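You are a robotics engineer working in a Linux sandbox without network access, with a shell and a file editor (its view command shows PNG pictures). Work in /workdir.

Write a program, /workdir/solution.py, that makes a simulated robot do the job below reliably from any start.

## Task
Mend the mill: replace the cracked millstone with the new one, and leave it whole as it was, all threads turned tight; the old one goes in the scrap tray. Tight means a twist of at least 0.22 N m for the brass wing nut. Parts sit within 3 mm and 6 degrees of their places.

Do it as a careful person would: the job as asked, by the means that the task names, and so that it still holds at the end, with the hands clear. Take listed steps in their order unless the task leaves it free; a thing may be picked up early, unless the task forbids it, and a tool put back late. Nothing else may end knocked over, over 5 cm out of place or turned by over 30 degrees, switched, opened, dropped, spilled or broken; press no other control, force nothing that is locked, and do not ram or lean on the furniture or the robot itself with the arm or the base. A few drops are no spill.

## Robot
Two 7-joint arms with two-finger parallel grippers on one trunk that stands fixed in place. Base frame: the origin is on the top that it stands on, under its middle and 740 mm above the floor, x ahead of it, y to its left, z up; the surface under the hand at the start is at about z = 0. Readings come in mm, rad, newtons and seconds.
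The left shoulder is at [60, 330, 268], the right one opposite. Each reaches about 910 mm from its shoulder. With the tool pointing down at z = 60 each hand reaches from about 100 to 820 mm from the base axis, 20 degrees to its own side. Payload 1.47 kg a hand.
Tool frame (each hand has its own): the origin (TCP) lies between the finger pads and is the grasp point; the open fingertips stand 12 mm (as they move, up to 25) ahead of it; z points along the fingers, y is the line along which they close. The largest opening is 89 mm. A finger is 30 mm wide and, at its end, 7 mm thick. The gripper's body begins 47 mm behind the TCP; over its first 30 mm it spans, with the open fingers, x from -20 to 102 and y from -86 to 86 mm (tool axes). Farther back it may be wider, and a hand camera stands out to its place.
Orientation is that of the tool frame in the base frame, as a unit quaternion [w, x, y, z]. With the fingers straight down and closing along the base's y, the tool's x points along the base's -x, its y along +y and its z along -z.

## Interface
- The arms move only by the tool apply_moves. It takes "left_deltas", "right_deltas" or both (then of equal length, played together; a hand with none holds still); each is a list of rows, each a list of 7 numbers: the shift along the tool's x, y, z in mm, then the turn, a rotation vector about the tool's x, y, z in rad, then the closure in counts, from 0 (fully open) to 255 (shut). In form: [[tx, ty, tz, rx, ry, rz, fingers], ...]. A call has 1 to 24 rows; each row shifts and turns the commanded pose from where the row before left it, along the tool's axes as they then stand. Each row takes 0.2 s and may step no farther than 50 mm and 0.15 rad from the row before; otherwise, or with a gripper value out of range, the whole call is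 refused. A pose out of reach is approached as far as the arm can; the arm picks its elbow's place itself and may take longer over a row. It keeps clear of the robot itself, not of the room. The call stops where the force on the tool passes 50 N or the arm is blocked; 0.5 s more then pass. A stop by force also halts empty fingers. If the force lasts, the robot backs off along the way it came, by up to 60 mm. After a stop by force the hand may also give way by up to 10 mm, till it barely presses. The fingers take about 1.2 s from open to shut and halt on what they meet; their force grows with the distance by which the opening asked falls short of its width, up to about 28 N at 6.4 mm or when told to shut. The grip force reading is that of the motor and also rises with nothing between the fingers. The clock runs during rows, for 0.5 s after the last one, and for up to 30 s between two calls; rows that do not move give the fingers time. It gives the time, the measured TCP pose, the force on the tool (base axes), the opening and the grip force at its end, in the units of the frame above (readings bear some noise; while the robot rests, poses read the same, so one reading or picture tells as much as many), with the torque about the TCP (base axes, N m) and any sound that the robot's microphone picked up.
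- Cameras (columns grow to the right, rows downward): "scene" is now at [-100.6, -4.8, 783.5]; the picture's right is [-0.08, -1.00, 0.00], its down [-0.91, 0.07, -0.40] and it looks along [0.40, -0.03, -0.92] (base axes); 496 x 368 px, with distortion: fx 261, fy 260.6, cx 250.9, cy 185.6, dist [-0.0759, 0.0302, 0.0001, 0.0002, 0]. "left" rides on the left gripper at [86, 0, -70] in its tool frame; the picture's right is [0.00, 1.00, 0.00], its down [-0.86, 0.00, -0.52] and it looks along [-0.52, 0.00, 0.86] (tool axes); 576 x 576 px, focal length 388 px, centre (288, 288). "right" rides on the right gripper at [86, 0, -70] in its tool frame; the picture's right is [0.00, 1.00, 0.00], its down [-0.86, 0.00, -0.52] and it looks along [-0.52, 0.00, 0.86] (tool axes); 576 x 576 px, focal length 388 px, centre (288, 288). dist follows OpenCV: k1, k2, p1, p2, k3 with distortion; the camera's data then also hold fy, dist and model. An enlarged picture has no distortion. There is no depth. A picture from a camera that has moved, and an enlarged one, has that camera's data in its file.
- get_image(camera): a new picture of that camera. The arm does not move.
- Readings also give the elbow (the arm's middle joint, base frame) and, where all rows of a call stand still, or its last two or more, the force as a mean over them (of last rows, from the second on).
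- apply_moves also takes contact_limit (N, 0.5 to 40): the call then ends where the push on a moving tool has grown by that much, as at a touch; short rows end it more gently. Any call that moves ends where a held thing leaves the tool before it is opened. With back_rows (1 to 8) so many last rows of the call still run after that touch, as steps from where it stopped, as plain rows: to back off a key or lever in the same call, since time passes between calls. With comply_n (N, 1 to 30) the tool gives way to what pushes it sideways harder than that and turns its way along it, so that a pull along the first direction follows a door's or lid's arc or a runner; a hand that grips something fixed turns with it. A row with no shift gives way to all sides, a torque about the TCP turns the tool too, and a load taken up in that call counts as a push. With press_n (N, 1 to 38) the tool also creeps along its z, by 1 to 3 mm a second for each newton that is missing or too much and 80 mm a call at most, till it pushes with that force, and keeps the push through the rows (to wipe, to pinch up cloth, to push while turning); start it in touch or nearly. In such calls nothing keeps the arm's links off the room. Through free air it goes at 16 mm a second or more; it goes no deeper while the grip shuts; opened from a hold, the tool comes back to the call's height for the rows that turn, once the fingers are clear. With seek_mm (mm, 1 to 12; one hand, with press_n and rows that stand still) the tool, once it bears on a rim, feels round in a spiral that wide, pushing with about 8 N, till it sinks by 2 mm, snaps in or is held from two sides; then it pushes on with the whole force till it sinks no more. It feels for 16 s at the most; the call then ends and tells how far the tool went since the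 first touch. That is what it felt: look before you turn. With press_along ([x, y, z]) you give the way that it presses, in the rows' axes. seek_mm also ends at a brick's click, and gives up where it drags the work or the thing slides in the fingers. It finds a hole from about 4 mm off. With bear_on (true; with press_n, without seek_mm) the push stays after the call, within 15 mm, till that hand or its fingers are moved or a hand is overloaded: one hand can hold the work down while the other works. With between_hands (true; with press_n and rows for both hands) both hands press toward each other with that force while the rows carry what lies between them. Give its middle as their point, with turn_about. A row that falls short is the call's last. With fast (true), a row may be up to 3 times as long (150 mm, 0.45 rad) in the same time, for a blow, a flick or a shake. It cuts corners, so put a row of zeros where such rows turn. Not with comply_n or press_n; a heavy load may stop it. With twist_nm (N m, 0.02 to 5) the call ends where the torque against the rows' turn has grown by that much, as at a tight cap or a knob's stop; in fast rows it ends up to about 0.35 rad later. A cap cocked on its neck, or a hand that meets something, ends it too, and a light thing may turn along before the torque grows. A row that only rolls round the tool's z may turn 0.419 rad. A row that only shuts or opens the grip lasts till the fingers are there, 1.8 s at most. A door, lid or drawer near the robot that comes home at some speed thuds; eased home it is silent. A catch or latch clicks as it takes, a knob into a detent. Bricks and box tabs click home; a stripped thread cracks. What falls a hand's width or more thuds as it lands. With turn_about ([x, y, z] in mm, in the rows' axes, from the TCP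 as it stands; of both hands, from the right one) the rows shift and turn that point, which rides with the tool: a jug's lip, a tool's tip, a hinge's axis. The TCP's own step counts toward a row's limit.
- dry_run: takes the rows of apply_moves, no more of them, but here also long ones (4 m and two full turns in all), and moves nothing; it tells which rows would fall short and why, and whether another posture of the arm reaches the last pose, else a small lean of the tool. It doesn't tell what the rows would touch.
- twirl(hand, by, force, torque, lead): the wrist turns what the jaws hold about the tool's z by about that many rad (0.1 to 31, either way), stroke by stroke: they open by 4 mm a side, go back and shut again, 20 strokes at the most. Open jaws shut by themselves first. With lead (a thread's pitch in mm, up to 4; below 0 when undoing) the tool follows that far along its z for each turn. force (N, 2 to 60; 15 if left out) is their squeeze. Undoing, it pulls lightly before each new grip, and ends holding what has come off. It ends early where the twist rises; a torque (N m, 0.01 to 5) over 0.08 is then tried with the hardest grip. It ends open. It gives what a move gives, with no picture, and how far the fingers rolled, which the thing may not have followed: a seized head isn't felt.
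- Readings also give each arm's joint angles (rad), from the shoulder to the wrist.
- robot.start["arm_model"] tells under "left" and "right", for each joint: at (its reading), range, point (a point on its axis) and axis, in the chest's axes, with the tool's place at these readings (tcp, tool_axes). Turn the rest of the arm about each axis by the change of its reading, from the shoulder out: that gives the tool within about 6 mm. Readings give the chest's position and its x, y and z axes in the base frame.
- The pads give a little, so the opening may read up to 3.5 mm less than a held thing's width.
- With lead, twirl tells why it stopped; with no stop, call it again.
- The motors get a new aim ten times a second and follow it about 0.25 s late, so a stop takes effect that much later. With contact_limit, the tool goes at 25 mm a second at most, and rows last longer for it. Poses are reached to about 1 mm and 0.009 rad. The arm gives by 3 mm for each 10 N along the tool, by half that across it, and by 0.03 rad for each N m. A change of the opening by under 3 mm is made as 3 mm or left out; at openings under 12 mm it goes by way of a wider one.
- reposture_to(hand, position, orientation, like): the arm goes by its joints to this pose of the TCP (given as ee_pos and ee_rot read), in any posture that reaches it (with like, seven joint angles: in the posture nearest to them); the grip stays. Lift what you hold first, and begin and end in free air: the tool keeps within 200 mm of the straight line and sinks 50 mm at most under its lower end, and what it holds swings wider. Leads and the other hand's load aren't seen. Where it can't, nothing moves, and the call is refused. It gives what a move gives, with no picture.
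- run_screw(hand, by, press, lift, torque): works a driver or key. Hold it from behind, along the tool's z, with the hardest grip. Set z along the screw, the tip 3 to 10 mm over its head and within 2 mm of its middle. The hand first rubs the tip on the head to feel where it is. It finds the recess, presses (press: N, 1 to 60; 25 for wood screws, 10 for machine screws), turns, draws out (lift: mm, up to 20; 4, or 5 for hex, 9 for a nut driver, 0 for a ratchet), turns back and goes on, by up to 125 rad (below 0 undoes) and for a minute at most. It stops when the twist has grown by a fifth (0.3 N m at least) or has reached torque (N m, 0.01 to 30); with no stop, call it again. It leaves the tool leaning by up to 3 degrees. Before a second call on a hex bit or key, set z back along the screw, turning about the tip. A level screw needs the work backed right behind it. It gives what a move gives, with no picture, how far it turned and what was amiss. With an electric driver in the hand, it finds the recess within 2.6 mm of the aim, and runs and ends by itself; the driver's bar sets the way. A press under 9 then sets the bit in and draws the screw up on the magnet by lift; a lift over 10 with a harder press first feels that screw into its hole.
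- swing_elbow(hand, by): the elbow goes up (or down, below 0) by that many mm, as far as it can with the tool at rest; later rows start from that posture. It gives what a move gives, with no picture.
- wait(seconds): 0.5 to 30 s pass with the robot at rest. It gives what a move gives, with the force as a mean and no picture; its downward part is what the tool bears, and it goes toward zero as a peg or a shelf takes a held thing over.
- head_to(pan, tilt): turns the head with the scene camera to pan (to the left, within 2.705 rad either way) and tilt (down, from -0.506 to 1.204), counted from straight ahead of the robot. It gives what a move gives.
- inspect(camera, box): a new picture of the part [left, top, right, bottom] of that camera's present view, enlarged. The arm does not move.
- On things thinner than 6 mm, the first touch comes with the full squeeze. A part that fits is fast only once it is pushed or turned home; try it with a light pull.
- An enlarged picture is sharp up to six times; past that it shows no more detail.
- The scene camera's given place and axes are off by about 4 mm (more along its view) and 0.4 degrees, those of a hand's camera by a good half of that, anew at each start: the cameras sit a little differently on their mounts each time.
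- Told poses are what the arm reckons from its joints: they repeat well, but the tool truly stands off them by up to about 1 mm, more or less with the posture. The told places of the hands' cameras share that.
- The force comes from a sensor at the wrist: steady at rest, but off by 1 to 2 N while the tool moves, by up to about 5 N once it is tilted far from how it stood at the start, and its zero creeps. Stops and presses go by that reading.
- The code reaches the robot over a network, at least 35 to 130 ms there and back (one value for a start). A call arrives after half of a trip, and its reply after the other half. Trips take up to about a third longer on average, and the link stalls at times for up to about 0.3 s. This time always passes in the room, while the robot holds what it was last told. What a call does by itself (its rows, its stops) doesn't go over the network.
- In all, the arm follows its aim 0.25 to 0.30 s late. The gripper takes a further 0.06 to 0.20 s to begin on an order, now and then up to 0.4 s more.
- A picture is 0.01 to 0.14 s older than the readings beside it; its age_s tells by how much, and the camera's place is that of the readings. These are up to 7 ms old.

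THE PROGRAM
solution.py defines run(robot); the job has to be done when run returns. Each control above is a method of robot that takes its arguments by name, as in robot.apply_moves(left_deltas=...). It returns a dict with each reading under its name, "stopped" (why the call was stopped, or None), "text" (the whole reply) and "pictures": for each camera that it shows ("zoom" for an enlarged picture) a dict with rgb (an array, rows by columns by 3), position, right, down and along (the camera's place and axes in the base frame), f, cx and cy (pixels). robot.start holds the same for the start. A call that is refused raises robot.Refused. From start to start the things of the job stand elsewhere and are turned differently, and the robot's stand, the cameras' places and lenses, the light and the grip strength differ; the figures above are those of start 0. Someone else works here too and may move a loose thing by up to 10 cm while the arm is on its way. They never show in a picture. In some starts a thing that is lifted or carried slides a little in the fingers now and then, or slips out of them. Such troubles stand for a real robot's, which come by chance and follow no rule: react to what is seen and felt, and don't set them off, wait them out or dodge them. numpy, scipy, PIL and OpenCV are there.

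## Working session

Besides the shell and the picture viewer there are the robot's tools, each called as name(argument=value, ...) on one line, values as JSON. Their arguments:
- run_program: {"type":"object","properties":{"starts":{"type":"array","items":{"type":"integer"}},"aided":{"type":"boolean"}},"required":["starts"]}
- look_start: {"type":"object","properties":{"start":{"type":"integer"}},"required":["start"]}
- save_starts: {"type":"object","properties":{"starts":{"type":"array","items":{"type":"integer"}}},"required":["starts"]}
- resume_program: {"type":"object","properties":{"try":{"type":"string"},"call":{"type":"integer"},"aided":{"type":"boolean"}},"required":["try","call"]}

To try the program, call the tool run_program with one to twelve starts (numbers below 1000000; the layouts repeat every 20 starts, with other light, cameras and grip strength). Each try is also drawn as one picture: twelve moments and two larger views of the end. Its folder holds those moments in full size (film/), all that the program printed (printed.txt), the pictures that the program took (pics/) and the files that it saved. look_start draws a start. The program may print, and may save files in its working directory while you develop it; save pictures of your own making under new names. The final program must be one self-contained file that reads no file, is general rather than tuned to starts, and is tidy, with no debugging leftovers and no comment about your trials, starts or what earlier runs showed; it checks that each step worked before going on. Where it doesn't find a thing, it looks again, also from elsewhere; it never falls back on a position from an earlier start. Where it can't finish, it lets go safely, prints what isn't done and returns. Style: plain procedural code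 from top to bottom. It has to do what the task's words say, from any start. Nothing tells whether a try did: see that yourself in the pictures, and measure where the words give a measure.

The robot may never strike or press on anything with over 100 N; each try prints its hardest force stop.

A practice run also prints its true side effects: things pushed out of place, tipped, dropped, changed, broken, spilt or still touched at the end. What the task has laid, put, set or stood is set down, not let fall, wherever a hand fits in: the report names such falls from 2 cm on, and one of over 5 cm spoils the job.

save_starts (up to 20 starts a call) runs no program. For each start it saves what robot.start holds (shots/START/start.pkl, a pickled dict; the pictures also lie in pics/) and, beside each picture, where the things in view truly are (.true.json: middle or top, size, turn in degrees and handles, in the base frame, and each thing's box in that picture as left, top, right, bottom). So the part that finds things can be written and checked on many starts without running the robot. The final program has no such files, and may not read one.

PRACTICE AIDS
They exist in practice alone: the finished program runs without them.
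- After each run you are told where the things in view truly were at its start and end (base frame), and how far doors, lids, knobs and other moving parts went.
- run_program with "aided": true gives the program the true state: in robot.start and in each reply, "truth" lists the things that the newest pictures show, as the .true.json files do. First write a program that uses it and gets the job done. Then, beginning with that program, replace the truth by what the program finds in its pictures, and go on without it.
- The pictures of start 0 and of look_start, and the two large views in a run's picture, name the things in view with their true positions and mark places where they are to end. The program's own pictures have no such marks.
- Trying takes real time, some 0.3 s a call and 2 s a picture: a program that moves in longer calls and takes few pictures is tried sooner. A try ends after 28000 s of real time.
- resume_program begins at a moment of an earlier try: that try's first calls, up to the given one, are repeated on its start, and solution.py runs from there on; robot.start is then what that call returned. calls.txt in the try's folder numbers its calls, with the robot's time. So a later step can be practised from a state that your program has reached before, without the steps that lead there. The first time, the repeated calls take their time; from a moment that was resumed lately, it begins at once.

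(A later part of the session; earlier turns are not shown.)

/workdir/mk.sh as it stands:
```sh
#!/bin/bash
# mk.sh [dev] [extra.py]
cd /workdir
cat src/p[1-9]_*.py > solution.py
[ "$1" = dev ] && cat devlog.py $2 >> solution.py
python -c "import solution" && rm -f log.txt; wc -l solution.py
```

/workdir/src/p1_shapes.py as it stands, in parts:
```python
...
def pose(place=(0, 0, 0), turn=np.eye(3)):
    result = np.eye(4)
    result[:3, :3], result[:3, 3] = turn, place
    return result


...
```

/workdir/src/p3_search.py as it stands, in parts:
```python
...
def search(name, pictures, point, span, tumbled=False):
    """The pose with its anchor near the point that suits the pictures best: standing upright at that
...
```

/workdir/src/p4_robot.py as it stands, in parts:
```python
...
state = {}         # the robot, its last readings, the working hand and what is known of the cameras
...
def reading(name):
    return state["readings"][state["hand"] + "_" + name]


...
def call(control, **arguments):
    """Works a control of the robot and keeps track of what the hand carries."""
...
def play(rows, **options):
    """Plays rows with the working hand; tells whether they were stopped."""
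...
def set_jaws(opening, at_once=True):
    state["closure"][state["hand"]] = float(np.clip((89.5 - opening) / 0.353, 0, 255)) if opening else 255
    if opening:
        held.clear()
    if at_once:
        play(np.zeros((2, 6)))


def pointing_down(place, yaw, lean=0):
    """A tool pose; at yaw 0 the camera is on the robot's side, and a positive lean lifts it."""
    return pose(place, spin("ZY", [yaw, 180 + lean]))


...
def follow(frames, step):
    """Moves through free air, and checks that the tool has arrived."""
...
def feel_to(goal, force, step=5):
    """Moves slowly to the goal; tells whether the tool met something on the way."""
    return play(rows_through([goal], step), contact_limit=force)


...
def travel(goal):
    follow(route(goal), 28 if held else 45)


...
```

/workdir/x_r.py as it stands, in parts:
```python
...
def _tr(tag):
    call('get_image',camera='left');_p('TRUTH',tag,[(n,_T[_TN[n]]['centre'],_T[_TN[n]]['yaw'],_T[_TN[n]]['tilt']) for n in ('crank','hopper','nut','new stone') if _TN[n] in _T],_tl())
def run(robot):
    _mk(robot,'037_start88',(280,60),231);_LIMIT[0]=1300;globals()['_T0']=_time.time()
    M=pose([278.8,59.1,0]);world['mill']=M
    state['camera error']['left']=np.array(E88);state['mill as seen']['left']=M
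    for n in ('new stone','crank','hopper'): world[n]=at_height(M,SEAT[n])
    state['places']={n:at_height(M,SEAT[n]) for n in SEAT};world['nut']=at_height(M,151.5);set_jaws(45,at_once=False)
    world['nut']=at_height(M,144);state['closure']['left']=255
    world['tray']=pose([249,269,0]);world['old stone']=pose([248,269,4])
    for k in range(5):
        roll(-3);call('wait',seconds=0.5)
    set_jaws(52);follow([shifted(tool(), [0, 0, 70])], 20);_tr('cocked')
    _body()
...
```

```bash
cd /workdir && sed -n 183,200p runs/048_start84/log.txt | cut -c1-200; echo; sed -n 20,48p runs/048_start84/log.txt | cut -c1-200; echo; sed -n 216,250p runs/048_start84/log.txt | cut -c1-200
```

```text
  357 #223    mill (331.2 59.9 0.0) yaw 0.0 tilt 0.0
  357 #223    conv nut 1 (332.4 60.6 173.6) yaw 0.5 tilt 0.9 a 0.72 k 0.84 True err [1.3 0.7 0.1] true yaw 0 tilt 1
  357 #223    load nut [-1.6 -0.6 28.1] 0.9 -89.7
  358 #224    at [-0.4  0.  -0.4] tool (330.1 57.9 197.7) yaw -269.2 wr -53 w 16.9 F [-0.1, -0.1, 0.0] Tz -0.02 j [ 0.1 -0.3  0.6  2.4  0.2  1. ]
  359 #225    at [-0.2 -0.2  0.4] tool (330.3 57.7 194.5) yaw -269.2 wr -53 w 16.9 F [-0.2, -0.1, 0.0] Tz -0.02 j [ 0.1 -0.3  0.6  2.4  0.2  1. ]
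  360 #226    at [ 0.  -0.2 -0.3] tool (330.5 57.7 191.3) yaw -269.7 wr -53 w 16.9 F [-0.3, 0.0, 0.1] Tz -0.02 j [ 0.1 -0.3  0.6  2.4  0.2  1. ]
  361 #227    feel [330.5  57.9 182.1] 4 hit tool (330.4 57.8 187.8) yaw -269.2 wr -53 w 16.9 F [-0.4, 0.0, 0.3] Tz -0.02 j [ 0.1 -0.3  0.6  2.4  0.2  1. ]
  361 #228       text: apply_moves ['the left tool went since the first touch: [-0.4, 1.0, -8.0]']
  361 #228       STOP stopped in row 2 (left hand): it sank and bears again, or is held from two sides; the commanded pose is now the measured one
  365 #229    feel [330.2  58.7 178.1] 4  tool (330.2 58.7 179.7) yaw -269.2 wr -52 w 16.9 F [-0.8, 0.7, 3.0] Tz -0.03 j [ 0.1 -0.3  0.6  2.4  0.2  1. ]
  368 #231    at [0.7 0.  0.7] tool (330.9 58.8 248.4) yaw -269.2 wr -54 w 44.6 F [0.1, -0.1, 0.0] Tz -0.03 j [ 0.1 -0.4  0.6  2.3  0.2  1.2]
  368 #232    conv nut 1 (331.3 63.2 144.7) yaw -0.9 tilt 0.5 a 0.63 k 0.56 True err [ 1.4  3.1 -6.8] true yaw 0 tilt 0
  368 #232 LETGO nut
  368 #233    best [331.6  63.  171.7] yaw 89 wrist_at -46 lean -0 tilt 179 (16.7, 40)
  370 #234    at [-0.1 -0.  -0.2] tool (331.5 63.0 246.5) yaw 89.0 wr -57 w 40.0 F [-0.3, 0.1, 0.3] Tz -0.02 j [ 0.1 -0.4  0.6  2.3  0.2  1.2]
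  370 #235    conv nut 1 (331.1 62.8 144.9) yaw -0.4 tilt 0.9 a 0.67 k 0.57 True err [ 1.3  2.8 -6.6] true yaw 0 tilt 0
  371 #236    at [-0.4  0.7 -0.2] tool (331.7 63.0 216.7) yaw 89.5 wr -56 w 40.0 F [-0.2, -0.1, 0.5] Tz -0.02 j [ 0.1 -0.3  0.6  2.4  0.2  1.1]
  374 #237    feel [331.5  62.7 171.9] 7  tool (331.5 61.7 171.9) yaw 89.7 wr -54 w 40.0 F [0.0, 0.1, 0.4] Tz -0.02 j [ 0.1 -0.3  0.6  2.4  0.2  0.9]

   53 #38    feel [331.1  60.4 170.9] 7  tool (331.0 60.0 170.9) yaw -269.4 wr -46 w 39.6 F [0.1, -0.1, 0.1] Tz -0.01 j [ 0.7 -0.2  0.   2.4  0.   0.9]
   54 #39    closed nut tool (330.3 60.0 170.7) yaw -269.4 wr -45 w 16.9 F [-2.6, 0.2, 0.8] Tz -0.02 j [ 0.7 -0.2  0.   2.4  0.   0.9]
   61 #43    at [ 0.1 -0.5  0.1] tool (331.3 59.7 171.5) yaw 61.3 wr -74 w 51.8 F [0.1, -0.2, 0.0] Tz -0.02 j [ 0.8 -0.2 -0.   2.4 -0.   0.9]
   63 #44    closed nut tool (330.5 60.2 171.1) yaw 61.3 wr -74 w 15.8 F [-2.5, 1.5, 0.3] Tz -0.01 j [ 0.8 -0.2 -0.   2.4 -0.   0.9]
   70 #48    at [ 0.4 -0.   0.9] tool (331.6 60.2 173.0) yaw 60.0 wr -75 w 51.8 F [0.0, 0.0, -0.1] Tz -0.01 j [ 0.8 -0.2 -0.   2.4 -0.   0.9]
   72 #49    closed nut tool (331.2 60.9 172.7) yaw 60.0 wr -75 w 15.8 F [-2.2, 2.4, 1.6] Tz -0.03 j [ 0.8 -0.2 -0.   2.4 -0.   0.9]
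   79 #53    at [-0.6 -0.3  0.3] tool (330.6 59.9 173.0) yaw 60.0 wr -76 w 51.8 F [-0.2, -0.1, 0.0] Tz -0.01 j [ 0.7 -0.2  0.   2.4  0.   0.9]
   81 #54    closed nut tool (330.4 60.1 173.0) yaw 60.0 wr -76 w 15.8 F [-1.4, 0.5, 0.2] Tz 0.00 j [ 0.7 -0.2  0.   2.4  0.   0.9]
   88 #58    at [ 0.2 -0.1  0.1] tool (331.4 60.1 173.4) yaw 60.3 wr -75 w 51.8 F [-0.1, 0.1, -0.1] Tz -0.02 j [ 0.7 -0.2  0.   2.4  0.   0.9]
   90 #59    closed nut tool (330.6 60.4 173.0) yaw 60.3 wr -76 w 15.8 F [-2.6, 1.8, 0.5] Tz 0.01 j [ 0.7 -0.2  0.   2.4  0.   0.9]
   97 #63    at [-0.1  0.1  0.7] tool (331.1 60.3 174.6) yaw 60.8 wr -75 w 51.8 F [0.0, 0.0, -0.1] Tz -0.01 j [ 0.7 -0.2  0.   2.4  0.   0.9]
   99 #64    closed nut tool (330.6 60.6 174.3) yaw 61.0 wr -74 w 15.8 F [-2.5, 1.2, 0.7] Tz -0.04 j [ 0.7 -0.2  0.   2.4  0.   0.9]
  106 #68    at [-0.1 -0.1 -0.3] tool (331.1 60.1 174.3) yaw 61.0 wr -75 w 51.8 F [0.0, 0.3, -0.3] Tz -0.01 j [ 0.7 -0.2  0.   2.4  0.   0.9]
  108 #69    closed nut tool (330.2 60.3 175.2) yaw 61.0 wr -75 w 15.8 F [-1.8, 1.1, 0.6] Tz -0.02 j [ 0.7 -0.2  0.   2.4  0.   0.9]
  115 #73    at [0.3 0.3 0.1] tool (331.5 60.5 175.3) yaw 60.5 wr -75 w 51.8 F [-0.1, -0.2, -0.2] Tz -0.01 j [ 0.7 -0.2  0.   2.4  0.   0.9]
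  117 #74    closed nut tool (331.1 60.7 175.1) yaw 60.5 wr -75 w 15.8 F [-2.1, 0.9, 0.2] Tz -0.02 j [ 0.8 -0.2  0.   2.4  0.   0.9]
  124 #78    at [-0.1  0.3  0.6] tool (331.1 60.5 176.4) yaw 60.4 wr -75 w 51.8 F [-0.2, -0.2, -0.1] Tz -0.01 j [ 0.8 -0.2  0.   2.4  0.   0.9]
  126 #79    closed nut tool (330.9 61.0 176.2) yaw 60.5 wr -75 w 15.8 F [-2.3, 1.2, 0.8] Tz -0.02 j [ 0.8 -0.2  0.   2.4  0.   0.9]
  134 #83    at [0.7 0.3 0.5] tool (331.9 60.5 176.9) yaw 60.3 wr -76 w 51.8 F [-0.1, -0.1, 0.0] Tz -0.02 j [ 0.8 -0.2  0.   2.4  0.   0.9]
  136 #84    closed nut tool (330.9 61.1 176.5) yaw 60.3 wr -76 w 15.8 F [-2.5, 1.7, 0.6] Tz -0.02 j [ 0.8 -0.2  0.   2.4  0.   0.9]
  139 #86    feel [330.   59.5 182.1] 8 hit tool (330.0 59.5 177.1) yaw -119.2 wr 101 w 15.8 F [-2.6, -1.1, 0.3] Tz -0.02 j [ 0.4 -0.2  0.3  2.4  0.1  0.9]
  144 #89    at [-0.8  0.1  0. ] tool (330.4 60.3 177.1) yaw 61.1 wr -74 w 51.8 F [-0.1, 0.1, 0.0] Tz -0.02 j [ 0.8 -0.2  0.   2.4  0.   0.9]
  146 #90    closed nut tool (330.1 60.4 176.9) yaw 60.9 wr -74 w 15.8 F [-1.9, 1.1, 0.0] Tz -0.03 j [ 0.8 -0.2  0.   2.4  0.   0.9]
  150 #92    feel [329.9  60.  182.6] 8 hit tool (329.9 60.0 177.6) yaw -119.9 wr 100 w 15.8 F [-1.4, 0.0, -0.4] Tz 0.03 j [ 0.4 -0.2  0.3  2.4  0.1  0.9]
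  154 #95    at [-0.1  0.3  0.2] tool (331.1 60.5 177.9) yaw 60.2 wr -76 w 51.8 F [-0.2, 0.2, 0.1] Tz -0.02 j [ 0.8 -0.2  0.   2.4  0.   0.9]
  156 #96    closed nut tool (330.7 60.7 177.7) yaw 60.2 wr -76 w 15.8 F [-1.9, 2.7, 1.3] Tz -0.03 j [ 0.8 -0.2  0.   2.4  0.   0.9]
  160 #98    feel [330.3  59.6 183.3] 8 hit tool (330.3 59.6 178.3) yaw -119.5 wr 101 w 15.8 F [-0.6, -0.2, -0.1] Tz -0.03 j [ 0.4 -0.2  0.3  2.4  0.1  0.9]
  165 #101    at [0.6 0.4 0.2] tool (331.8 60.6 178.5) yaw 60.7 wr -75 w 51.8 F [-0.2, -0.3, 0.0] Tz -0.02 j [ 0.8 -0.2  0.   2.4  0.   0.9]
  167 #102    closed nut tool (331.0 61.0 178.1) yaw 60.5 wr -75 w 15.8 F [-2.3, 1.0, 0.7] Tz -0.02 j [ 0.8 -0.2  0.   2.4  0.   0.9]

  391 #251 RECOVER
  391 #252    best [331.2  62.6 175. ] yaw -89 wrist_at 135 lean 0 tilt 180 (16.7, 40)
  395 #253    at [ 0.6 -0.6  0.2] tool (331.8 62.0 250.2) yaw -89.4 wr 109 w 40.0 F [-0.2, -0.1, 0.1] Tz -0.02 j [-0.4 -0.6  1.   2.3  0.5  1.3]
  395 #254    conv nut 1 (331.5 61.2 144.1) yaw -2.8 tilt 0.2 a 0.50 k 0.39 True err [ 1.5  1.2 -7.4] true yaw -4 tilt 0
  397 #255    at [-0.2  0.6 -0.1] tool (331.1 61.8 216.0) yaw -92.8 wr 106 w 40.0 F [0.0, -0.1, 0.6] Tz -0.02 j [-0.4 -0.6  1.   2.3  0.5  1.2]
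  399 #256    feel [331.4  61.2 171.1] 7  tool (331.3 60.8 170.8) yaw -92.8 wr 106 w 40.0 F [-0.2, 0.0, 0.6] Tz -0.02 j [-0.4 -0.6  1.1  2.4  0.6  1.1]
  399 #257    conv nut 1 (331.3 61.8 144.9) yaw -5.0 tilt 0.2 a 0.46 k 0.49 True err [ 1.3  1.8 -6.6] true yaw -4 tilt 0
  400 #258    feel [331.2  61.8 171.9] 7  tool (331.5 62.5 171.8) yaw -95.1 wr 103 w 40.0 F [0.0, -0.1, 0.0] Tz -0.02 j [-0.4 -0.5  1.1  2.4  0.6  1.1]
  402 #259    closed nut tool (330.5 62.2 171.4) yaw -95.1 wr 103 w 16.9 F [-2.8, 0.4, 0.7] Tz -0.03 j [-0.4 -0.5  1.1  2.4  0.6  1.1]
  411 #263    at [-0.5 -0.  -0. ] tool (330.7 59.9 171.2) yaw -113.7 wr 90 w 51.5 F [0.0, 0.2, 0.6] Tz -0.02 j [-0.3 -0.4  1.   2.4  0.5  1. ]
  412 #264    closed nut tool (330.5 60.0 171.2) yaw -113.7 wr 90 w 16.9 F [-1.3, 0.7, 0.4] Tz -0.03 j [-0.3 -0.4  1.   2.4  0.5  1. ]
  420 #268    at [0.6 0.5 0.4] tool (331.8 60.4 171.1) yaw -118.9 wr 86 w 51.5 F [-0.3, -0.2, 0.4] Tz -0.02 j [-0.3 -0.4  1.   2.4  0.4  1. ]
  422 #269    closed nut tool (330.6 60.9 170.7) yaw -118.9 wr 86 w 16.9 F [-2.1, 2.0, 1.6] Tz -0.03 j [-0.3 -0.4  1.   2.4  0.4  1. ]
  431 #273    at [0.4 0.1 0.6] tool (331.6 60.0 171.3) yaw -119.9 wr 88 w 51.5 F [-0.1, -0.1, 0.3] Tz -0.02 j [-0.2 -0.4  0.9  2.4  0.4  1. ]
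  432 #274    closed nut tool (330.7 60.6 170.9) yaw -119.9 wr 88 w 16.9 F [-2.4, 1.6, 0.9] Tz -0.03 j [-0.2 -0.4  0.9  2.4  0.4  1. ]
  441 #278    at [ 0.8 -0.   0.6] tool (332.0 59.9 171.3) yaw -122.9 wr 86 w 51.5 F [0.1, -0.1, 0.3] Tz -0.03 j [-0.2 -0.4  0.9  2.4  0.3  1. ]
  443 #279    closed nut tool (330.8 60.8 170.8) yaw -122.6 wr 86 w 16.9 F [-3.1, 2.0, 1.3] Tz -0.03 j [-0.2 -0.4  0.9  2.4  0.3  1. ]
  451 #283    at [-0.2  0.1 -0.2] tool (331.0 60.0 170.5) yaw -123.3 wr 87 w 51.5 F [-0.1, 0.0, 0.5] Tz -0.02 j [-0.1 -0.3  0.8  2.4  0.3  1. ]
  453 #284    closed nut tool (330.6 60.2 170.7) yaw -123.4 wr 87 w 16.9 F [-2.4, 1.2, 0.4] Tz -0.03 j [-0.1 -0.3  0.8  2.4  0.3  1. ]
  461 #288    at [-0.5 -0.3  0.1] tool (330.7 59.6 170.8) yaw -126.1 wr 85 w 51.5 F [0.0, -0.4, 0.5] Tz -0.02 j [-0.1 -0.3  0.8  2.4  0.3  0.9]
  463 #289    closed nut tool (330.2 59.9 170.6) yaw -126.1 wr 85 w 16.9 F [-2.0, 1.4, 0.6] Tz -0.03 j [-0.1 -0.3  0.8  2.4  0.3  0.9]
  471 #293    at [ 0.3  0.1 -0.3] tool (331.5 60.0 170.4) yaw -126.3 wr 85 w 51.5 F [-0.2, -0.1, 0.5] Tz -0.02 j [-0.1 -0.3  0.8  2.4  0.3  1. ]
  473 #294    closed nut tool (330.8 60.4 170.0) yaw -126.3 wr 85 w 16.9 F [-2.1, 1.4, 0.4] Tz -0.04 j [-0.1 -0.3  0.8  2.4  0.3  1. ]
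  481 #298    at [ 0.1  0.5 -0.3] tool (331.3 60.4 170.4) yaw -126.4 wr 86 w 51.5 F [-0.1, -0.2, 0.4] Tz -0.02 j [-0.  -0.3  0.8  2.4  0.3  0.9]
  483 #299    closed nut tool (330.6 60.5 170.1) yaw -126.4 wr 86 w 16.9 F [-2.3, 1.3, 0.4] Tz -0.04 j [-0.  -0.3  0.8  2.4  0.3  0.9]
  491 #303    at [-0.   0.1  0. ] tool (331.2 60.0 170.7) yaw -127.0 wr 86 w 51.8 F [-0.3, -0.2, 0.4] Tz -0.02 j [-0.  -0.3  0.8  2.4  0.3  0.9]
  493 #304    closed nut tool (330.7 60.3 170.4) yaw -127.0 wr 86 w 15.8 F [-2.4, 1.7, 1.1] Tz -0.04 j [-0.  -0.3  0.8  2.4  0.3  0.9]
  501 #308    at [ 0.4 -0.1 -0.3] tool (331.6 59.8 170.4) yaw -128.0 wr 85 w 51.8 F [-0.2, 0.0, 0.5] Tz -0.02 j [-0.  -0.3  0.8  2.4  0.3  0.9]
  503 #309    closed nut tool (330.7 60.5 169.9) yaw -128.0 wr 85 w 15.8 F [-2.3, 2.1, 1.0] Tz -0.05 j [-0.  -0.3  0.8  2.4  0.3  0.9]
  511 #313    at [-0.3  0.1  0. ] tool (330.9 60.0 170.7) yaw -128.6 wr 86 w 51.8 F [0.1, -0.2, 0.4] Tz -0.02 j [ 0.1 -0.3  0.7  2.4  0.2  0.9]
  513 #314    closed nut tool (330.6 60.3 170.4) yaw -128.6 wr 86 w 15.8 F [-2.2, 1.4, 0.4] Tz -0.04 j [ 0.1 -0.3  0.7  2.4  0.2  0.9]
  513 #315       STOP stopped in row 13 (left hand): the torque grew by the amount asked; the commanded pose is now the measured one
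  517 #315    roll -181 True tool (330.0 60.0 169.9) yaw 52.7 wr -86 w 15.8 F [-0.5, 0.5, 0.1] Tz -0.26 j [ 0.5 -0.2  0.3  2.4  0.1  0.9]
  518 #316    roll -3 False tool (330.0 60.0 169.9) yaw 50.8 wr -88 w 15.8 F [-0.7, -0.2, 0.6] Tz 0.38 j [ 0.5 -0.2  0.3  2.4  0.1  0.9]
  520 #318    roll -3 False tool (330.1 60.0 169.9) yaw 48.0 wr -91 w 15.8 F [-0.3, -0.3, 0.6] Tz 0.45 j [ 0.5 -0.2  0.3  2.4  0.1  0.9]
```

```bash
cd /workdir && for d in runs/048_* runs/032_* runs/02[5-9]_*; do [ -f $d/log.txt ] && echo "$d $(grep -E 'torque grew' $d/log.txt | tail -1 | grep -oE 'row [0-9]+') $(grep -E '   roll -' $d/log.txt | tail -9 | sed -E 's/.*roll (-[0-9]+) .* w ([0-9.]+) .*Tz ([-0-9.]+).*/\1:\3/' | tr '\n' ' ')"; done | grep ':'
```

```text
runs/048_start103 row 2 -180:-0.24 -3:-0.02 -3:0.23 -3:0.54 -3:0.51 
runs/048_start104 row 13 -180:-0.25 -3:-0.08 -3:0.16 -3:0.47 
runs/048_start106 row 12 -180:-0.21 -3:-0.03 -3:0.17 -3:0.54 
runs/048_start107 row 13 -180:-0.23 -3:-0.02 -3:-0.07 -3:0.13 -3:0.53 
runs/048_start108 row 12 -179:-0.14 -3:-0.03 -3:-0.02 -3:0.43 -3:0.75 
runs/048_start112 row 13 -180:-0.22 -3:-0.05 -3:-0.09 -3:0.06 -3:0.38 
runs/048_start113 row 12 -180:-0.12 -3:0.00 -3:-0.02 -3:0.01 -3:0.41 -3:0.70 
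runs/048_start116 row 12 -180:-0.20 -3:0.01 -3:-0.04 -3:0.23 -3:0.64 
runs/048_start117 row 13 -180:-0.23 -3:-0.01 -3:-0.04 -3:0.43 -3:0.57 
runs/048_start118 row 13 -180:-0.25 -3:-0.04 -3:0.08 -3:0.37 
runs/048_start119 row 12 -179:-0.24 -3:-0.03 -3:0.20 -3:0.63 
runs/048_start84 row 13 -181:-0.26 -3:0.38 -3:0.45 -3:0.49 
runs/032_start14 row 12 -180:-0.25 -3:-0.09 -3:0.11 -3:0.47 -3:0.61 
runs/032_start16 row 13 -180:-0.25 -3:0.00 -3:0.01 -3:0.27 -3:0.59 -3:0.58 
runs/032_start17 row 12 -180:-0.06 -3:0.43 -3:0.48 -3:0.36 -3:0.58 -3:0.65 
runs/032_start19 row 12 -180:-0.24 -3:-0.05 -3:-0.07 -3:0.22 -3:0.63 
runs/032_start28 row 13 -181:-0.20 -3:-0.03 -3:-0.03 -3:0.06 -3:0.48 -3:0.65 
runs/032_start38 row 11 -180:-0.24 -3:0.19 -3:0.36 -3:0.44 
runs/026_start1 row 13 -181:-0.21 -3:0.03 -3:-0.03 -3:0.21 -3:0.68 -3:0.68 
runs/026_start10 row 12 -179:-0.18 -3:0.04 -3:0.02 -3:0.07 -3:0.50 -3:0.69 
runs/026_start11 row 13 -181:0.04 -3:0.38 
runs/026_start12 row 13 -180:0.15 -3:0.37 -3:0.42 -3:0.51 -3:0.57 -3:0.63 
runs/026_start15 row 12 -180:-0.23 -3:-0.03 -3:0.12 -3:0.61 -3:0.54 -3:0.68 
runs/026_start18 row 13 -180:-0.30 -3:0.03 -3:0.38 -3:0.34 -3:0.51 -3:0.63 
runs/026_start8 row 12 -180:-0.21 -3:0.00 -3:-0.04 -3:-0.01 -3:0.54 -3:0.66 
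runs/026_start9 row 12 -180:-0.31 -3:0.16 -3:0.32 -3:0.27 
```

```bash
cd /workdir && cat > t_loop.py <<'EOF'
import numpy as np, time
C = (89.5 - 52) / 0.353
def truth(robot):
    r = robot.get_image(camera="left")
    t = {o["name"]: o for o in r.get("truth", []) if "centre" in o}
    return {k[-5:]: (t[k]["centre"], t[k]["yaw"]) for k in ("mill crank", "brass wing nut", "mill hopper", "new millstone") if k in t}
def roll(robot, deg, c, per=23, **k):
    n = int(abs(deg) / per) + 1
    return robot.apply_moves(left_deltas=[[0, 0, 0, 0, 0, -float(np.radians(deg)) / n, c]] * n, **k)
def jaws(robot, c):
    return robot.apply_moves(left_deltas=[[0, 0, 0, 0, 0, 0, c]] * 2)
def yaw(r):
    w, x, y, z = r["left_ee_rot"]
    return np.degrees(np.arctan2(1 - 2 * (x * x + z * z), 2 * (x * y - w * z))) - 90
def recentre(robot, r, want, c):
    from scipy.spatial.transform import Rotation as R
    r = roll(robot, (want - yaw(r) + 180) % 360 - 180, c)
    w, x, y, z = r["left_ee_rot"]
    M = R.from_quat([x, y, z, w]).as_matrix()
    G = R.from_euler("ZY", [want, 180], degrees=True).as_matrix()
    d = M.T @ (np.array([280.4, 60.4, 170.7]) - r["left_ee_pos"])
    return robot.apply_moves(left_deltas=[[*map(float, d), *map(float, R.from_matrix(M.T @ G).as_rotvec()), c], [0, 0, 0, 0, 0, 0, c]])
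def run(robot):
    t0 = time.time()
    rng = np.random.default_rng(1)
    r = jaws(robot, C)
    for cycle in range(40):
        n = truth(robot)["g nut"][1]
        r = recentre(robot, r, n % 180, C)
        jaws(robot, 255); r = roll(robot, 100, 255); r = jaws(robot, C)
        t = truth(robot); n = t["g nut"][1]
        a = t["crank"]
        r = recentre(robot, r, (n - 90) % 180 + 90 + rng.uniform(-3, 3), C)
        jaws(robot, 255)
        r = roll(robot, -130, 255, 15, twist_nm=0.3)
        tz = [r["left_torque"][2]]
        for k in range(10):
            roll(robot, -3, 255); r = robot.wait(seconds=0.5); tz.append(r["left_torque"][2])
            if tz[-1] > 0.36: break
        r = jaws(robot, C)
        t = truth(robot)
        print(cycle, a, tz, t)
        if t["crank"][0][2] > 111 or time.time() - t0 > 700: break
EOF
cp t_loop.py solution.py
```

```text
(no output)
```

resume_program(try="037_start88", call=300, aided=true)

```text
start 88: the program ran to its end; ended at 787 s after 244 calls; force stops 0; side effects: none; picture: runs/049_start88/film.png
truly, at the start (base frame, mm): new millstone middle [217.0, -140.0, 24.0], turned -99.0 degrees; mill crank middle [280.0, 55.0, 109.0], turned -90.0 degrees; mill hopper middle [280.0, 60.0, 124.0], turned -90.0 degrees; brass wing nut middle [280.0, 60.0, 155.0], turned -90.0 degrees; cracked millstone middle [280.0, 60.0, 80.0], turned -90.0 degrees; scrap tray top [250.0, 270.0, 4.0], turned -90.0 degrees; corn mill leaflet middle [524.0, -51.0, 133.0], turned -79.0 degrees; scrap tray middle [250.0, 270.0, 11.0], turned -90.0 degrees; canning jar middle [650.0, 460.0, 84.0], turned -76.0 degrees
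truly, at the end (base frame, mm): new millstone middle [280.0, 60.0, 80.0], turned -91.0 degrees; mill crank middle [280.0, 54.0, 109.0], turned -92.0 degrees; mill hopper middle [280.0, 61.0, 124.0], turned -89.0 degrees; brass wing nut middle [280.0, 60.0, 155.0], turned -117.0 degrees; cracked millstone middle [249.0, 270.0, 28.0], turned -90.0 degrees; scrap tray top [250.0, 270.0, 4.0], turned -90.0 degrees; scrap tray middle [250.0, 270.0, 11.0], turned -90.0 degrees; corn mill leaflet middle [524.0, -51.0, 133.0], turned -79.0 degrees
8, -0.08, -0.09, -0.06, 0.26, 0.49] {'crank': ([279.0, 54.0, 109.0], -91.0), 'g nut': ([280.0, 60.0, 155.0], -119.0), 'opper': ([280.0, 61.0, 124.0], -89.0), 'stone': ([280.0, 60.0, 80.0], -91.0)}
1 ([279.0, 54.0, 109.0], -91.0) [-0.22, -0.08, -0.08, 0.36, 0.49] {'crank': ([280.0, 54.0, 109.0], -92.0), 'g nut': ([280.0, 60.0, 155.0], -116.0), 'opper': ([280.0, 61.0, 124.0], -89.0), 'stone': ([280.0, 60.0, 80.0], -91.0)}
2 ([280.0, 54.0, 109.0], -92.0) [-0.21, -0.08, -0.03, -0.12, 0.21, 0.59] {'crank': ([280.0, 54.0, 109.0], -92.0), 'g nut': ([280.0, 60.0, 155.0], -119.0), 'opper': ([280.0, 61.0, 124.0], -89.0), 'stone': ([280.0, 60.0, 80.0], -91.0)}
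3 ([280.0, 54.0, 109.0], -92.0) [-0.16, -0.03, -0.07, -0.01, -0.12, 0.3, 0.56] {'crank': ([280.0, 54.0, 109.0], -92.0), 'g nut': ([280.0, 60.0, 155.0], -122.0), 'opper': ([280.0, 61.0, 124.0], -89.0), 'stone': ([280.0, 60.0, 80.0], -91.0)}
4 ([280.0, 54.0, 109.0], -92.0) [-0.16, -0.09, -0.07, -0.08, 0.03, 0.38] {'crank': ([280.0, 54.0, 109.0], -92.0), 'g nut': ([280.0, 60.0, 155.0], -120.0), 'opper': ([280.0, 61.0, 124.0], -89.0), 'stone': ([280.0, 60.0, 80.0], -91.0)}
5 ([280.0, 54.0, 109.0], -92.0) [-0.2, 0.0, -0.05, -0.01, 0.55] {'crank': ([280.0, 54.0, 109.0], -92.0), 'g nut': ([280.0, 60.0, 155.0], -118.0), 'opper': ([280.0, 61.0, 124.0], -89.0), 'stone': ([280.0, 60.0, 80.0], -91.0)}
6 ([280.0, 54.0, 109.0], -92.0) [-0.21, -0.03, -0.06, 0.16, 0.58] {'crank': ([280.0, 54.0, 109.0], -92.0), 'g nut': ([280.0, 60.0, 155.0], -118.0), 'opper': ([280.0, 61.0, 124.0], -89.0), 'stone': ([280.0, 60.0, 80.0], -91.0)}
7 ([280.0, 54.0, 109.0], -92.0) [-0.21, -0.14, -0.14, 0.04, 0.43] {'crank': ([280.0, 54.0, 109.0], -92.0), 'g nut': ([280.0, 60.0, 155.0], -117.0), 'opper': ([280.0, 61.0, 124.0], -89.0), 'stone': ([280.0, 60.0, 80.0], -91.0)}
8 ([280.0, 54.0, 109.0], -92.0) [-0.17, -0.09, -0.09, -0.13, 0.19, 0.48] {'crank': ([280.0, 54.0, 109.0], -92.0), 'g nut': ([280.0, 60.0, 155.0], -119.0), 'opper': ([280.0, 61.0, 124.0], -89.0), 'stone': ([280.0, 60.0, 80.0], -91.0)}
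9 ([280.0, 54.0, 109.0], -92.0) [-0.21, -0.03, -0.06, 0.02, 0.46] {'crank': ([280.0, 54.0, 109.0], -92.0), 'g nut': ([280.0, 60.0, 155.0], -118.0), 'opper': ([280.0, 61.0, 124.0], -89.0), 'stone': ([280.0, 60.0, 80.0], -91.0)}
10 ([280.0, 54.0, 109.0], -92.0) [-0.21, -0.01, -0.11, 0.22, 0.39] {'crank': ([280.0, 54.0, 109.0], -92.0), 'g nut': ([280.0, 60.0, 155.0], -117.0), 'opper': ([280.0, 61.0, 124.0], -89.0), 'stone': ([280.0, 60.0, 80.0], -91.0)}
```

```bash
cd /workdir && cat > t25.py <<'EOF'
import glob,re,numpy as np
for d in sorted(glob.glob('runs/048_*')+glob.glob('runs/032_*')+glob.glob('runs/026_*')+glob.glob('runs/034_*')):
    try: L=open(d+'/log.txt').read().split('\n')
    except: continue
    def tr(l,c):
        m=re.search(r'\(([-0-9.]+) ([-0-9.]+) ([-0-9.]+)\) yaw ([-0-9.]+).*err \[([^\]]*)\] true yaw ([-0-9]+)',l)
        if not m: return None
        p=np.array([float(m[i]) for i in (1,2,3)]);y=np.radians(float(m[4]));e=np.array(m[5].split(),float)
        return tuple(np.round(p[:2]+[-c*np.sin(y),c*np.cos(y)]-e[:2]).astype(int).tolist())+(int(m[6]),)
    i=[k for k,l in enumerate(L) if 'LETGO crank' in l]
    if not i: continue
    cr=[tr(l,-5.3) for l in L[i[-1]-2:] if 'conv crank' in l]
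    st=[tr(l,0) for l in L if 'conv new stone' in l]
    hp=[tr(l,0) for l in L[i[-1]:] if 'conv hopper' in l]
    print(d[5:],'crank',cr,'stone',st[-2:],'hop',hp[-2:])
EOF
python t25.py
```

```text
026_start1 crank [(331, 5, 0), (330, 5, 0)] stone [(330, 11, 60), (329, 11, 60)] hop [(331, 10, 0), (331, 10, 0)]
026_start10 crank [(280, 105, 0), (280, 105, 0)] stone [(281, 110, 240), (282, 110, 240)] hop [(280, 110, 0), (280, 110, 0)]
026_start11 crank [(281, 105, 2), (281, 105, 2)] stone [(280, 110, 240), (279, 109, 240)] hop [(281, 110, 0), (281, 110, 0)]
026_start12 crank [(279, 5, 0), (279, 5, 0)] stone [(280, 10, -60), (279, 10, -60)] hop [(280, 10, -1), (280, 10, -1)]
026_start15 crank [(231, -45, -1), (231, -45, -1)] stone [(230, -40, 179), (229, -39, 179)] hop [(230, -40, 0), (230, -40, 0)]
026_start18 crank [(280, -46, -1), (280, -46, -1)] stone [(281, -40, 119), (281, -39, 119)] hop [(281, -40, 1), (281, -40, 1)]
026_start8 crank [(279, 54, -2), (279, 54, -2)] stone [(280, 59, -2), (279, 59, -1)] hop [(280, 59, -1), (280, 59, -1)]
026_start9 crank [(331, 5, 0), (331, 5, 0)] stone [(330, 10, 60), (329, 10, 60)] hop [(331, 10, -46), (331, 10, -46)]
032_start14 crank [(330, 4, 0), (329, 4, 0)] stone [(330, 10, 60), (329, 10, 60)] hop [(330, 10, 103), (330, 10, 103)]
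032_start16 crank [(281, 4, 0), (280, 4, 0)] stone [(280, 10, 60), (279, 10, 60)] hop [(280, 10, 0), (280, 10, 0)]
032_start17 crank [(282, 54, 3), (281, 54, 3)] stone [(281, 60, -59), (279, 59, -59)] hop [(280, 60, 0), (280, 60, 0)]
032_start19 crank [(280, -46, -1), (280, -46, -1)] stone [(279, -40, -60), (278, -40, -60)] hop [(280, -40, 0), (280, -40, 0)]
032_start28 crank [(282, 54, 0), (281, 54, 0)] stone [(280, 60, -60), (279, 60, -60)] hop [(280, 60, 0), (280, 60, 0)]
032_start38 crank [(281, -44, 0), (280, -44, 0)] stone [(280, -39, 119), (279, -39, 119)] hop [(280, -40, 0), (280, -40, 0)]
034_start64 crank [(331, 56, -1), (330, 56, -1)] stone [(330, 60, 60), (330, 61, 60)] hop [(330, 60, 0), (330, 60, 0)]
048_start103 crank [(331, 55, -1), (330, 54, -1)] stone [(330, 59, 0), (329, 60, 0)] hop [(330, 59, 0), (330, 59, 0)]
048_start104 crank [(331, 55, 2), (330, 55, 2)] stone [(329, 60, 60), (328, 60, 60)] hop [(330, 60, 7), (330, 60, 7)]
048_start106 crank [(231, -96, -1), (230, -96, -1)] stone [(230, -90, 120), (229, -90, 120)] hop [(231, -90, 0), (231, -90, 0)]
048_start107 crank [(331, 4, 0), (330, 4, 0)] stone [(330, 10, 119), (329, 10, 119)] hop [(329, 10, 0), (329, 10, 0)]
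048_start108 crank [(281, 55, 0), (292, 54, 3)] stone [(280, 61, 0), (280, 60, 0)] hop [(280, 60, 1), (281, 60, 0)]
048_start112 crank [(281, 4, 0), (280, 4, 0)] stone [(280, 10, 119), (279, 10, 119)] hop [(280, 11, 0), (280, 11, 0)]
048_start113 crank [(330, -46, -1), (329, -46, -1)] stone [(330, -40, 1), (328, -40, 1)] hop [(330, -40, 0), (330, -40, 0)]
048_start116 crank [(280, 5, 1), (279, 5, 1)] stone [(279, 10, 120), (278, 10, 120)] hop [(280, 11, 1), (280, 11, 1)]
048_start117 crank [(282, 54, -2), (281, 54, -2)] stone [(280, 60, 239), (281, 60, 239)] hop [(280, 59, 0), (280, 59, 0)]
048_start118 crank [(281, -46, -1), (280, -46, -1)] stone [(280, -40, 119), (279, -40, 119)] hop [(280, -40, 0), (280, -40, 0)]
048_start119 crank [(282, -44, 0), (281, -45, 0)] stone [(280, -39, -60), (279, -39, -60)] hop [(280, -39, 0), (280, -39, 0)]
048_start84 crank [(331, 54, 0), (330, 54, 0)] stone [(329, 60, 59), (329, 60, 59)] hop [(331, 60, 0), (331, 60, 0)]
```

```bash
cd /workdir && python - <<'EOF'
s=open('x_88.py').read()
s=s.replace("    for k in range(5):\n        roll(-3);call('wait',seconds=0.5)\n","")
open('x_88b.py','w').write(s)
EOF
cat > x_b.py <<'EOF'
def _body():
    seat=state['places']['crank']
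    grip=pointing_down([0,-85,45],90)
    set_jaws(40)
    travel(seat@grip@pose([0,0,-60]));follow([seat@grip@pose([0,0,-60])],20);_tr('above')
    feel_to(seat@grip,7);_tr('round')
    for k in range(8):
        play([[0,-2,0,0,0,0]]);call('wait',seconds=0.5);_tr('push')
        if norm(reading('wrist_force'))>15: break
    for k in range(14):
        play([[0,3,0,0,0,0]]);call('wait',seconds=0.5);_tr('back')
        if norm(reading('wrist_force'))>15: break
EOF
cat x_88b.py x_b.py > x_r.py; ./mk.sh dev x_r.py
```

```text
1621 solution.py
```

resume_program(try="037_start88", call=300, aided=true)

```text
start 88: the program ran to its end; ended at 577 s after 75 calls; force stops 0; side effects: sk crank is still touched; picture: runs/050_start88/film.png
truly, at the start (base frame, mm): new millstone middle [217.0, -140.0, 24.0], turned -99.0 degrees; mill crank middle [280.0, 55.0, 109.0], turned -90.0 degrees; mill hopper middle [280.0, 60.0, 124.0], turned -90.0 degrees; brass wing nut middle [280.0, 60.0, 155.0], turned -90.0 degrees; cracked millstone middle [280.0, 60.0, 80.0], turned -90.0 degrees; scrap tray top [250.0, 270.0, 4.0], turned -90.0 degrees; corn mill leaflet middle [524.0, -51.0, 133.0], turned -79.0 degrees; scrap tray middle [250.0, 270.0, 11.0], turned -90.0 degrees; canning jar middle [650.0, 460.0, 84.0], turned -76.0 degrees
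truly, at the end (base frame, mm): new millstone middle [280.0, 60.0, 80.0], turned -91.0 degrees; mill crank middle [279.0, 54.0, 109.0], turned -98.0 degrees; mill hopper middle [280.0, 61.0, 124.0], turned -89.0 degrees; brass wing nut middle [280.0, 60.0, 155.0], turned -119.0 degrees; cracked millstone middle [249.0, 270.0, 28.0], turned -90.0 degrees; scrap tray top [250.0, 270.0, 4.0], turned -90.0 degrees; corn mill leaflet middle [524.0, -51.0, 133.0], turned -79.0 degrees; scrap tray middle [250.0, 270.0, 11.0], turned -90.0 degrees
```

```bash
cd /workdir && grep TRUTH runs/050_start88/log.txt | sed 's/j \[.*//; s/\.0,/,/g' | cut -c1-330 | tail -32
```

```text
  524 #234 TRUTH cocked [('crank', [279, 54, 109.0], -91, 0), ('hopper', [280, 61, 124.0], -89, 0), ('nut', [280, 60, 155.0], -119, 0), ('new stone', [280, 60, 80.0], -91, 0)] tool (280.3 60.8 240.5) yaw 51.4 wr -70 w 51.4 F [0, -0.1, -0.2] Tz 0.00 
  529 #238 TRUTH above [('crank', [279, 54, 109.0], -91, 0), ('hopper', [280, 61, 124.0], -89, 0), ('nut', [280, 60, 155.0], -119, 0), ('new stone', [280, 60, 80.0], -91, 0)] tool (279.2 -25.9 184.6) yaw -270.0 wr -31 w 39.6 F [-0.2, 0, -0.2] Tz 0.00 
  532 #240 TRUTH round [('crank', [279, 54, 109.0], -91, 0), ('hopper', [280, 61, 124.0], -89, 0), ('nut', [280, 60, 155.0], -119, 0), ('new stone', [280, 60, 80.0], -91, 0)] tool (278.9 -25.5 124.8) yaw 90.0 wr -32 w 39.6 F [-0.1, 0.2, 0.1] Tz 0.01 
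  534 #243 TRUTH push [('crank', [279, 54, 109.0], -91, 0), ('hopper', [280, 61, 124.0], -89, 0), ('nut', [280, 60, 155.0], -119, 0), ('new stone', [280, 60, 80.0], -91, 0)] tool (280.3 -25.5 124.9) yaw 90.0 wr -32 w 39.6 F [-0.2, 0.1, -0.1] Tz 0.00 
  536 #246 TRUTH push [('crank', [279, 54, 109.0], -91, 0), ('hopper', [280, 61, 124.0], -89, 0), ('nut', [280, 60, 155.0], -119, 0), ('new stone', [280, 60, 80.0], -91, 0)] tool (282.8 -25.3 125.1) yaw 90.0 wr -32 w 39.6 F [0, -0.2, -0.1] Tz 0.01 
  538 #249 TRUTH push [('crank', [279, 54, 109.0], -91, 0), ('hopper', [280, 61, 124.0], -89, 0), ('nut', [280, 60, 155.0], -119, 0), ('new stone', [280, 60, 80.0], -91, 0)] tool (285.4 -25.7 125.0) yaw 90.0 wr -32 w 39.6 F [-0.2, 0.1, -0.5] Tz 0.00 
  540 #252 TRUTH push [('crank', [281, 54, 109.0], -91, 0), ('hopper', [280, 61, 124.0], -89, 0), ('nut', [280, 60, 155.0], -119, 0), ('new stone', [280, 60, 80.0], -91, 0)] tool (286.7 -25.7 124.7) yaw 90.0 wr -33 w 39.6 F [0, -0.1, 0.1] Tz 0.00 
  542 #255 TRUTH push [('crank', [281, 54, 109.0], -90, 0), ('hopper', [280, 61, 124.0], -89, 0), ('nut', [280, 60, 155.0], -119, 0), ('new stone', [280, 60, 80.0], -91, 0)] tool (289.1 -25.2 124.9) yaw 90.0 wr -33 w 39.6 F [-0.3, -0.1, 0.1] Tz 0.00 
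  544 #258 TRUTH push [('crank', [281, 54, 109.0], -89, 0), ('hopper', [280, 61, 124.0], -89, 0), ('nut', [280, 60, 155.0], -119, 0), ('new stone', [280, 60, 80.0], -91, 0)] tool (290.3 -25.4 124.9) yaw 90.0 wr -33 w 39.6 F [-0.1, 0.1, 0.1] Tz 0.00 
  546 #261 TRUTH push [('crank', [281, 54, 109.0], -87, 0), ('hopper', [280, 61, 124.0], -89, 0), ('nut', [280, 60, 155.0], -119, 0), ('new stone', [280, 60, 80.0], -91, 0)] tool (293.2 -25.7 124.7) yaw 90.0 wr -34 w 39.6 F [-0.1, 0, -0.1] Tz 0.00 
  548 #264 TRUTH push [('crank', [281, 54, 109.0], -86, 0), ('hopper', [280, 61, 124.0], -89, 0), ('nut', [280, 60, 155.0], -119, 0), ('new stone', [280, 60, 80.0], -91, 0)] tool (294.7 -26.1 125.7) yaw 90.0 wr -34 w 39.6 F [-0.2, -0.1, 0.0] Tz 0.01 
  550 #267 TRUTH back [('crank', [281, 54, 109.0], -86, 0), ('hopper', [280, 61, 124.0], -89, 0), ('nut', [280, 60, 155.0], -119, 0), ('new stone', [280, 60, 80.0], -91, 0)] tool (291.9 -25.8 125.7) yaw 90.0 wr -33 w 39.6 F [0.2, -0.2, -0.1] Tz 0.00 
  552 #270 TRUTH back [('crank', [281, 54, 109.0], -86, 0), ('hopper', [280, 61, 124.0], -89, 0), ('nut', [280, 60, 155.0], -119, 0), ('new stone', [280, 60, 80.0], -91, 0)] tool (289.1 -25.1 125.8) yaw 90.0 wr -33 w 39.6 F [0.1, 0.2, 0.0] Tz 0.00 
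  554 #273 TRUTH back [('crank', [281, 54, 109.0], -86, 0), ('hopper', [280, 61, 124.0], -89, 0), ('nut', [280, 60, 155.0], -119, 0), ('new stone', [280, 60, 80.0], -91, 0)] tool (285.4 -25.5 125.6) yaw 90.0 wr -32 w 39.6 F [0.2, 0, -0.3] Tz 0.00 
  557 #276 TRUTH back [('crank', [281, 54, 109.0], -86, 0), ('hopper', [280, 61, 124.0], -89, 0), ('nut', [280, 60, 155.0], -119, 0), ('new stone', [280, 60, 80.0], -91, 0)] tool (282.4 -25.2 125.6) yaw 90.0 wr -32 w 39.6 F [0.1, 0.2, -0.1] Tz 0.00 
  559 #279 TRUTH back [('crank', [281, 54, 109.0], -86, 0), ('hopper', [280, 61, 124.0], -89, 0), ('nut', [280, 60, 155.0], -119, 0), ('new stone', [280, 60, 80.0], -91, 0)] tool (280.3 -25.8 125.4) yaw 90.0 wr -32 w 39.6 F [0, 0.1, -0.1] Tz 0.00 
  561 #282 TRUTH back [('crank', [280, 54, 109.0], -87, 0), ('hopper', [280, 61, 124.0], -89, 0), ('nut', [280, 60, 155.0], -119, 0), ('new stone', [280, 60, 80.0], -91, 0)] tool (276.6 -26.0 125.1) yaw 90.0 wr -31 w 39.6 F [0.1, -0.1, -0.3] Tz 0.00 
  563 #285 TRUTH back [('crank', [280, 54, 109.0], -88, 0), ('hopper', [280, 61, 124.0], -89, 0), ('nut', [280, 60, 155.0], -119, 0), ('new stone', [280, 60, 80.0], -91, 0)] tool (273.8 -25.4 125.2) yaw 90.0 wr -31 w 39.6 F [0.2, -0.3, 0.0] Tz 0.00 
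  565 #288 TRUTH back [('crank', [279, 54, 109.0], -90, 0), ('hopper', [280, 61, 124.0], -89, 0), ('nut', [280, 60, 155.0], -119, 0), ('new stone', [280, 60, 80.0], -91, 0)] tool (271.2 -25.1 125.4) yaw 90.0 wr -31 w 39.6 F [0.3, -0.2, -0.1] Tz 0.00 
  567 #291 TRUTH back [('crank', [279, 54, 109.0], -92, 0), ('hopper', [280, 61, 124.0], -89, 0), ('nut', [280, 60, 155.0], -119, 0), ('new stone', [280, 60, 80.0], -91, 0)] tool (268.0 -25.7 125.6) yaw 90.0 wr -30 w 39.6 F [0.2, 0.2, -0.1] Tz 0.01 
  569 #294 TRUTH back [('crank', [279, 54, 109.0], -94, 0), ('hopper', [280, 61, 124.0], -89, 0), ('nut', [280, 60, 155.0], -119, 0), ('new stone', [280, 60, 80.0], -91, 0)] tool (265.0 -25.1 125.3) yaw 90.0 wr -30 w 39.6 F [0.1, 0, 0.1] Tz 0.01 
  571 #297 TRUTH back [('crank', [279, 54, 109.0], -96, 0), ('hopper', [280, 61, 124.0], -89, 0), ('nut', [280, 60, 155.0], -119, 0), ('new stone', [280, 60, 80.0], -91, 0)] tool (262.5 -25.6 125.5) yaw 90.0 wr -30 w 39.6 F [0, 0.2, -0.2] Tz 0.01 
  573 #300 TRUTH back [('crank', [279, 54, 109.0], -97, 0), ('hopper', [280, 61, 124.0], -89, 0), ('nut', [280, 60, 155.0], -119, 0), ('new stone', [280, 60, 80.0], -91, 0)] tool (260.7 -25.5 125.3) yaw 90.0 wr -29 w 40.3 F [3.5, -0.5, -0.7] Tz 0.00 
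  575 #303 TRUTH back [('crank', [279, 54, 109.0], -97, 0), ('hopper', [280, 61, 124.0], -89, 0), ('nut', [280, 60, 155.0], -119, 0), ('new stone', [280, 60, 80.0], -91, 0)] tool (259.6 -25.7 125.7) yaw -269.8 wr -29 w 41.1 F [8.8, -1, -2.1] Tz -0.02 
  577 #306 TRUTH back [('crank', [279, 54, 109.0], -98, 0), ('hopper', [280, 61, 124.0], -89, 0), ('nut', [280, 60, 155.0], -119, 0), ('new stone', [280, 60, 80.0], -91, 0)] tool (258.8 -25.4 125.7) yaw -269.6 wr -28 w 42.2 F [12.7, -0.9, -3.0] Tz -0.02 
```

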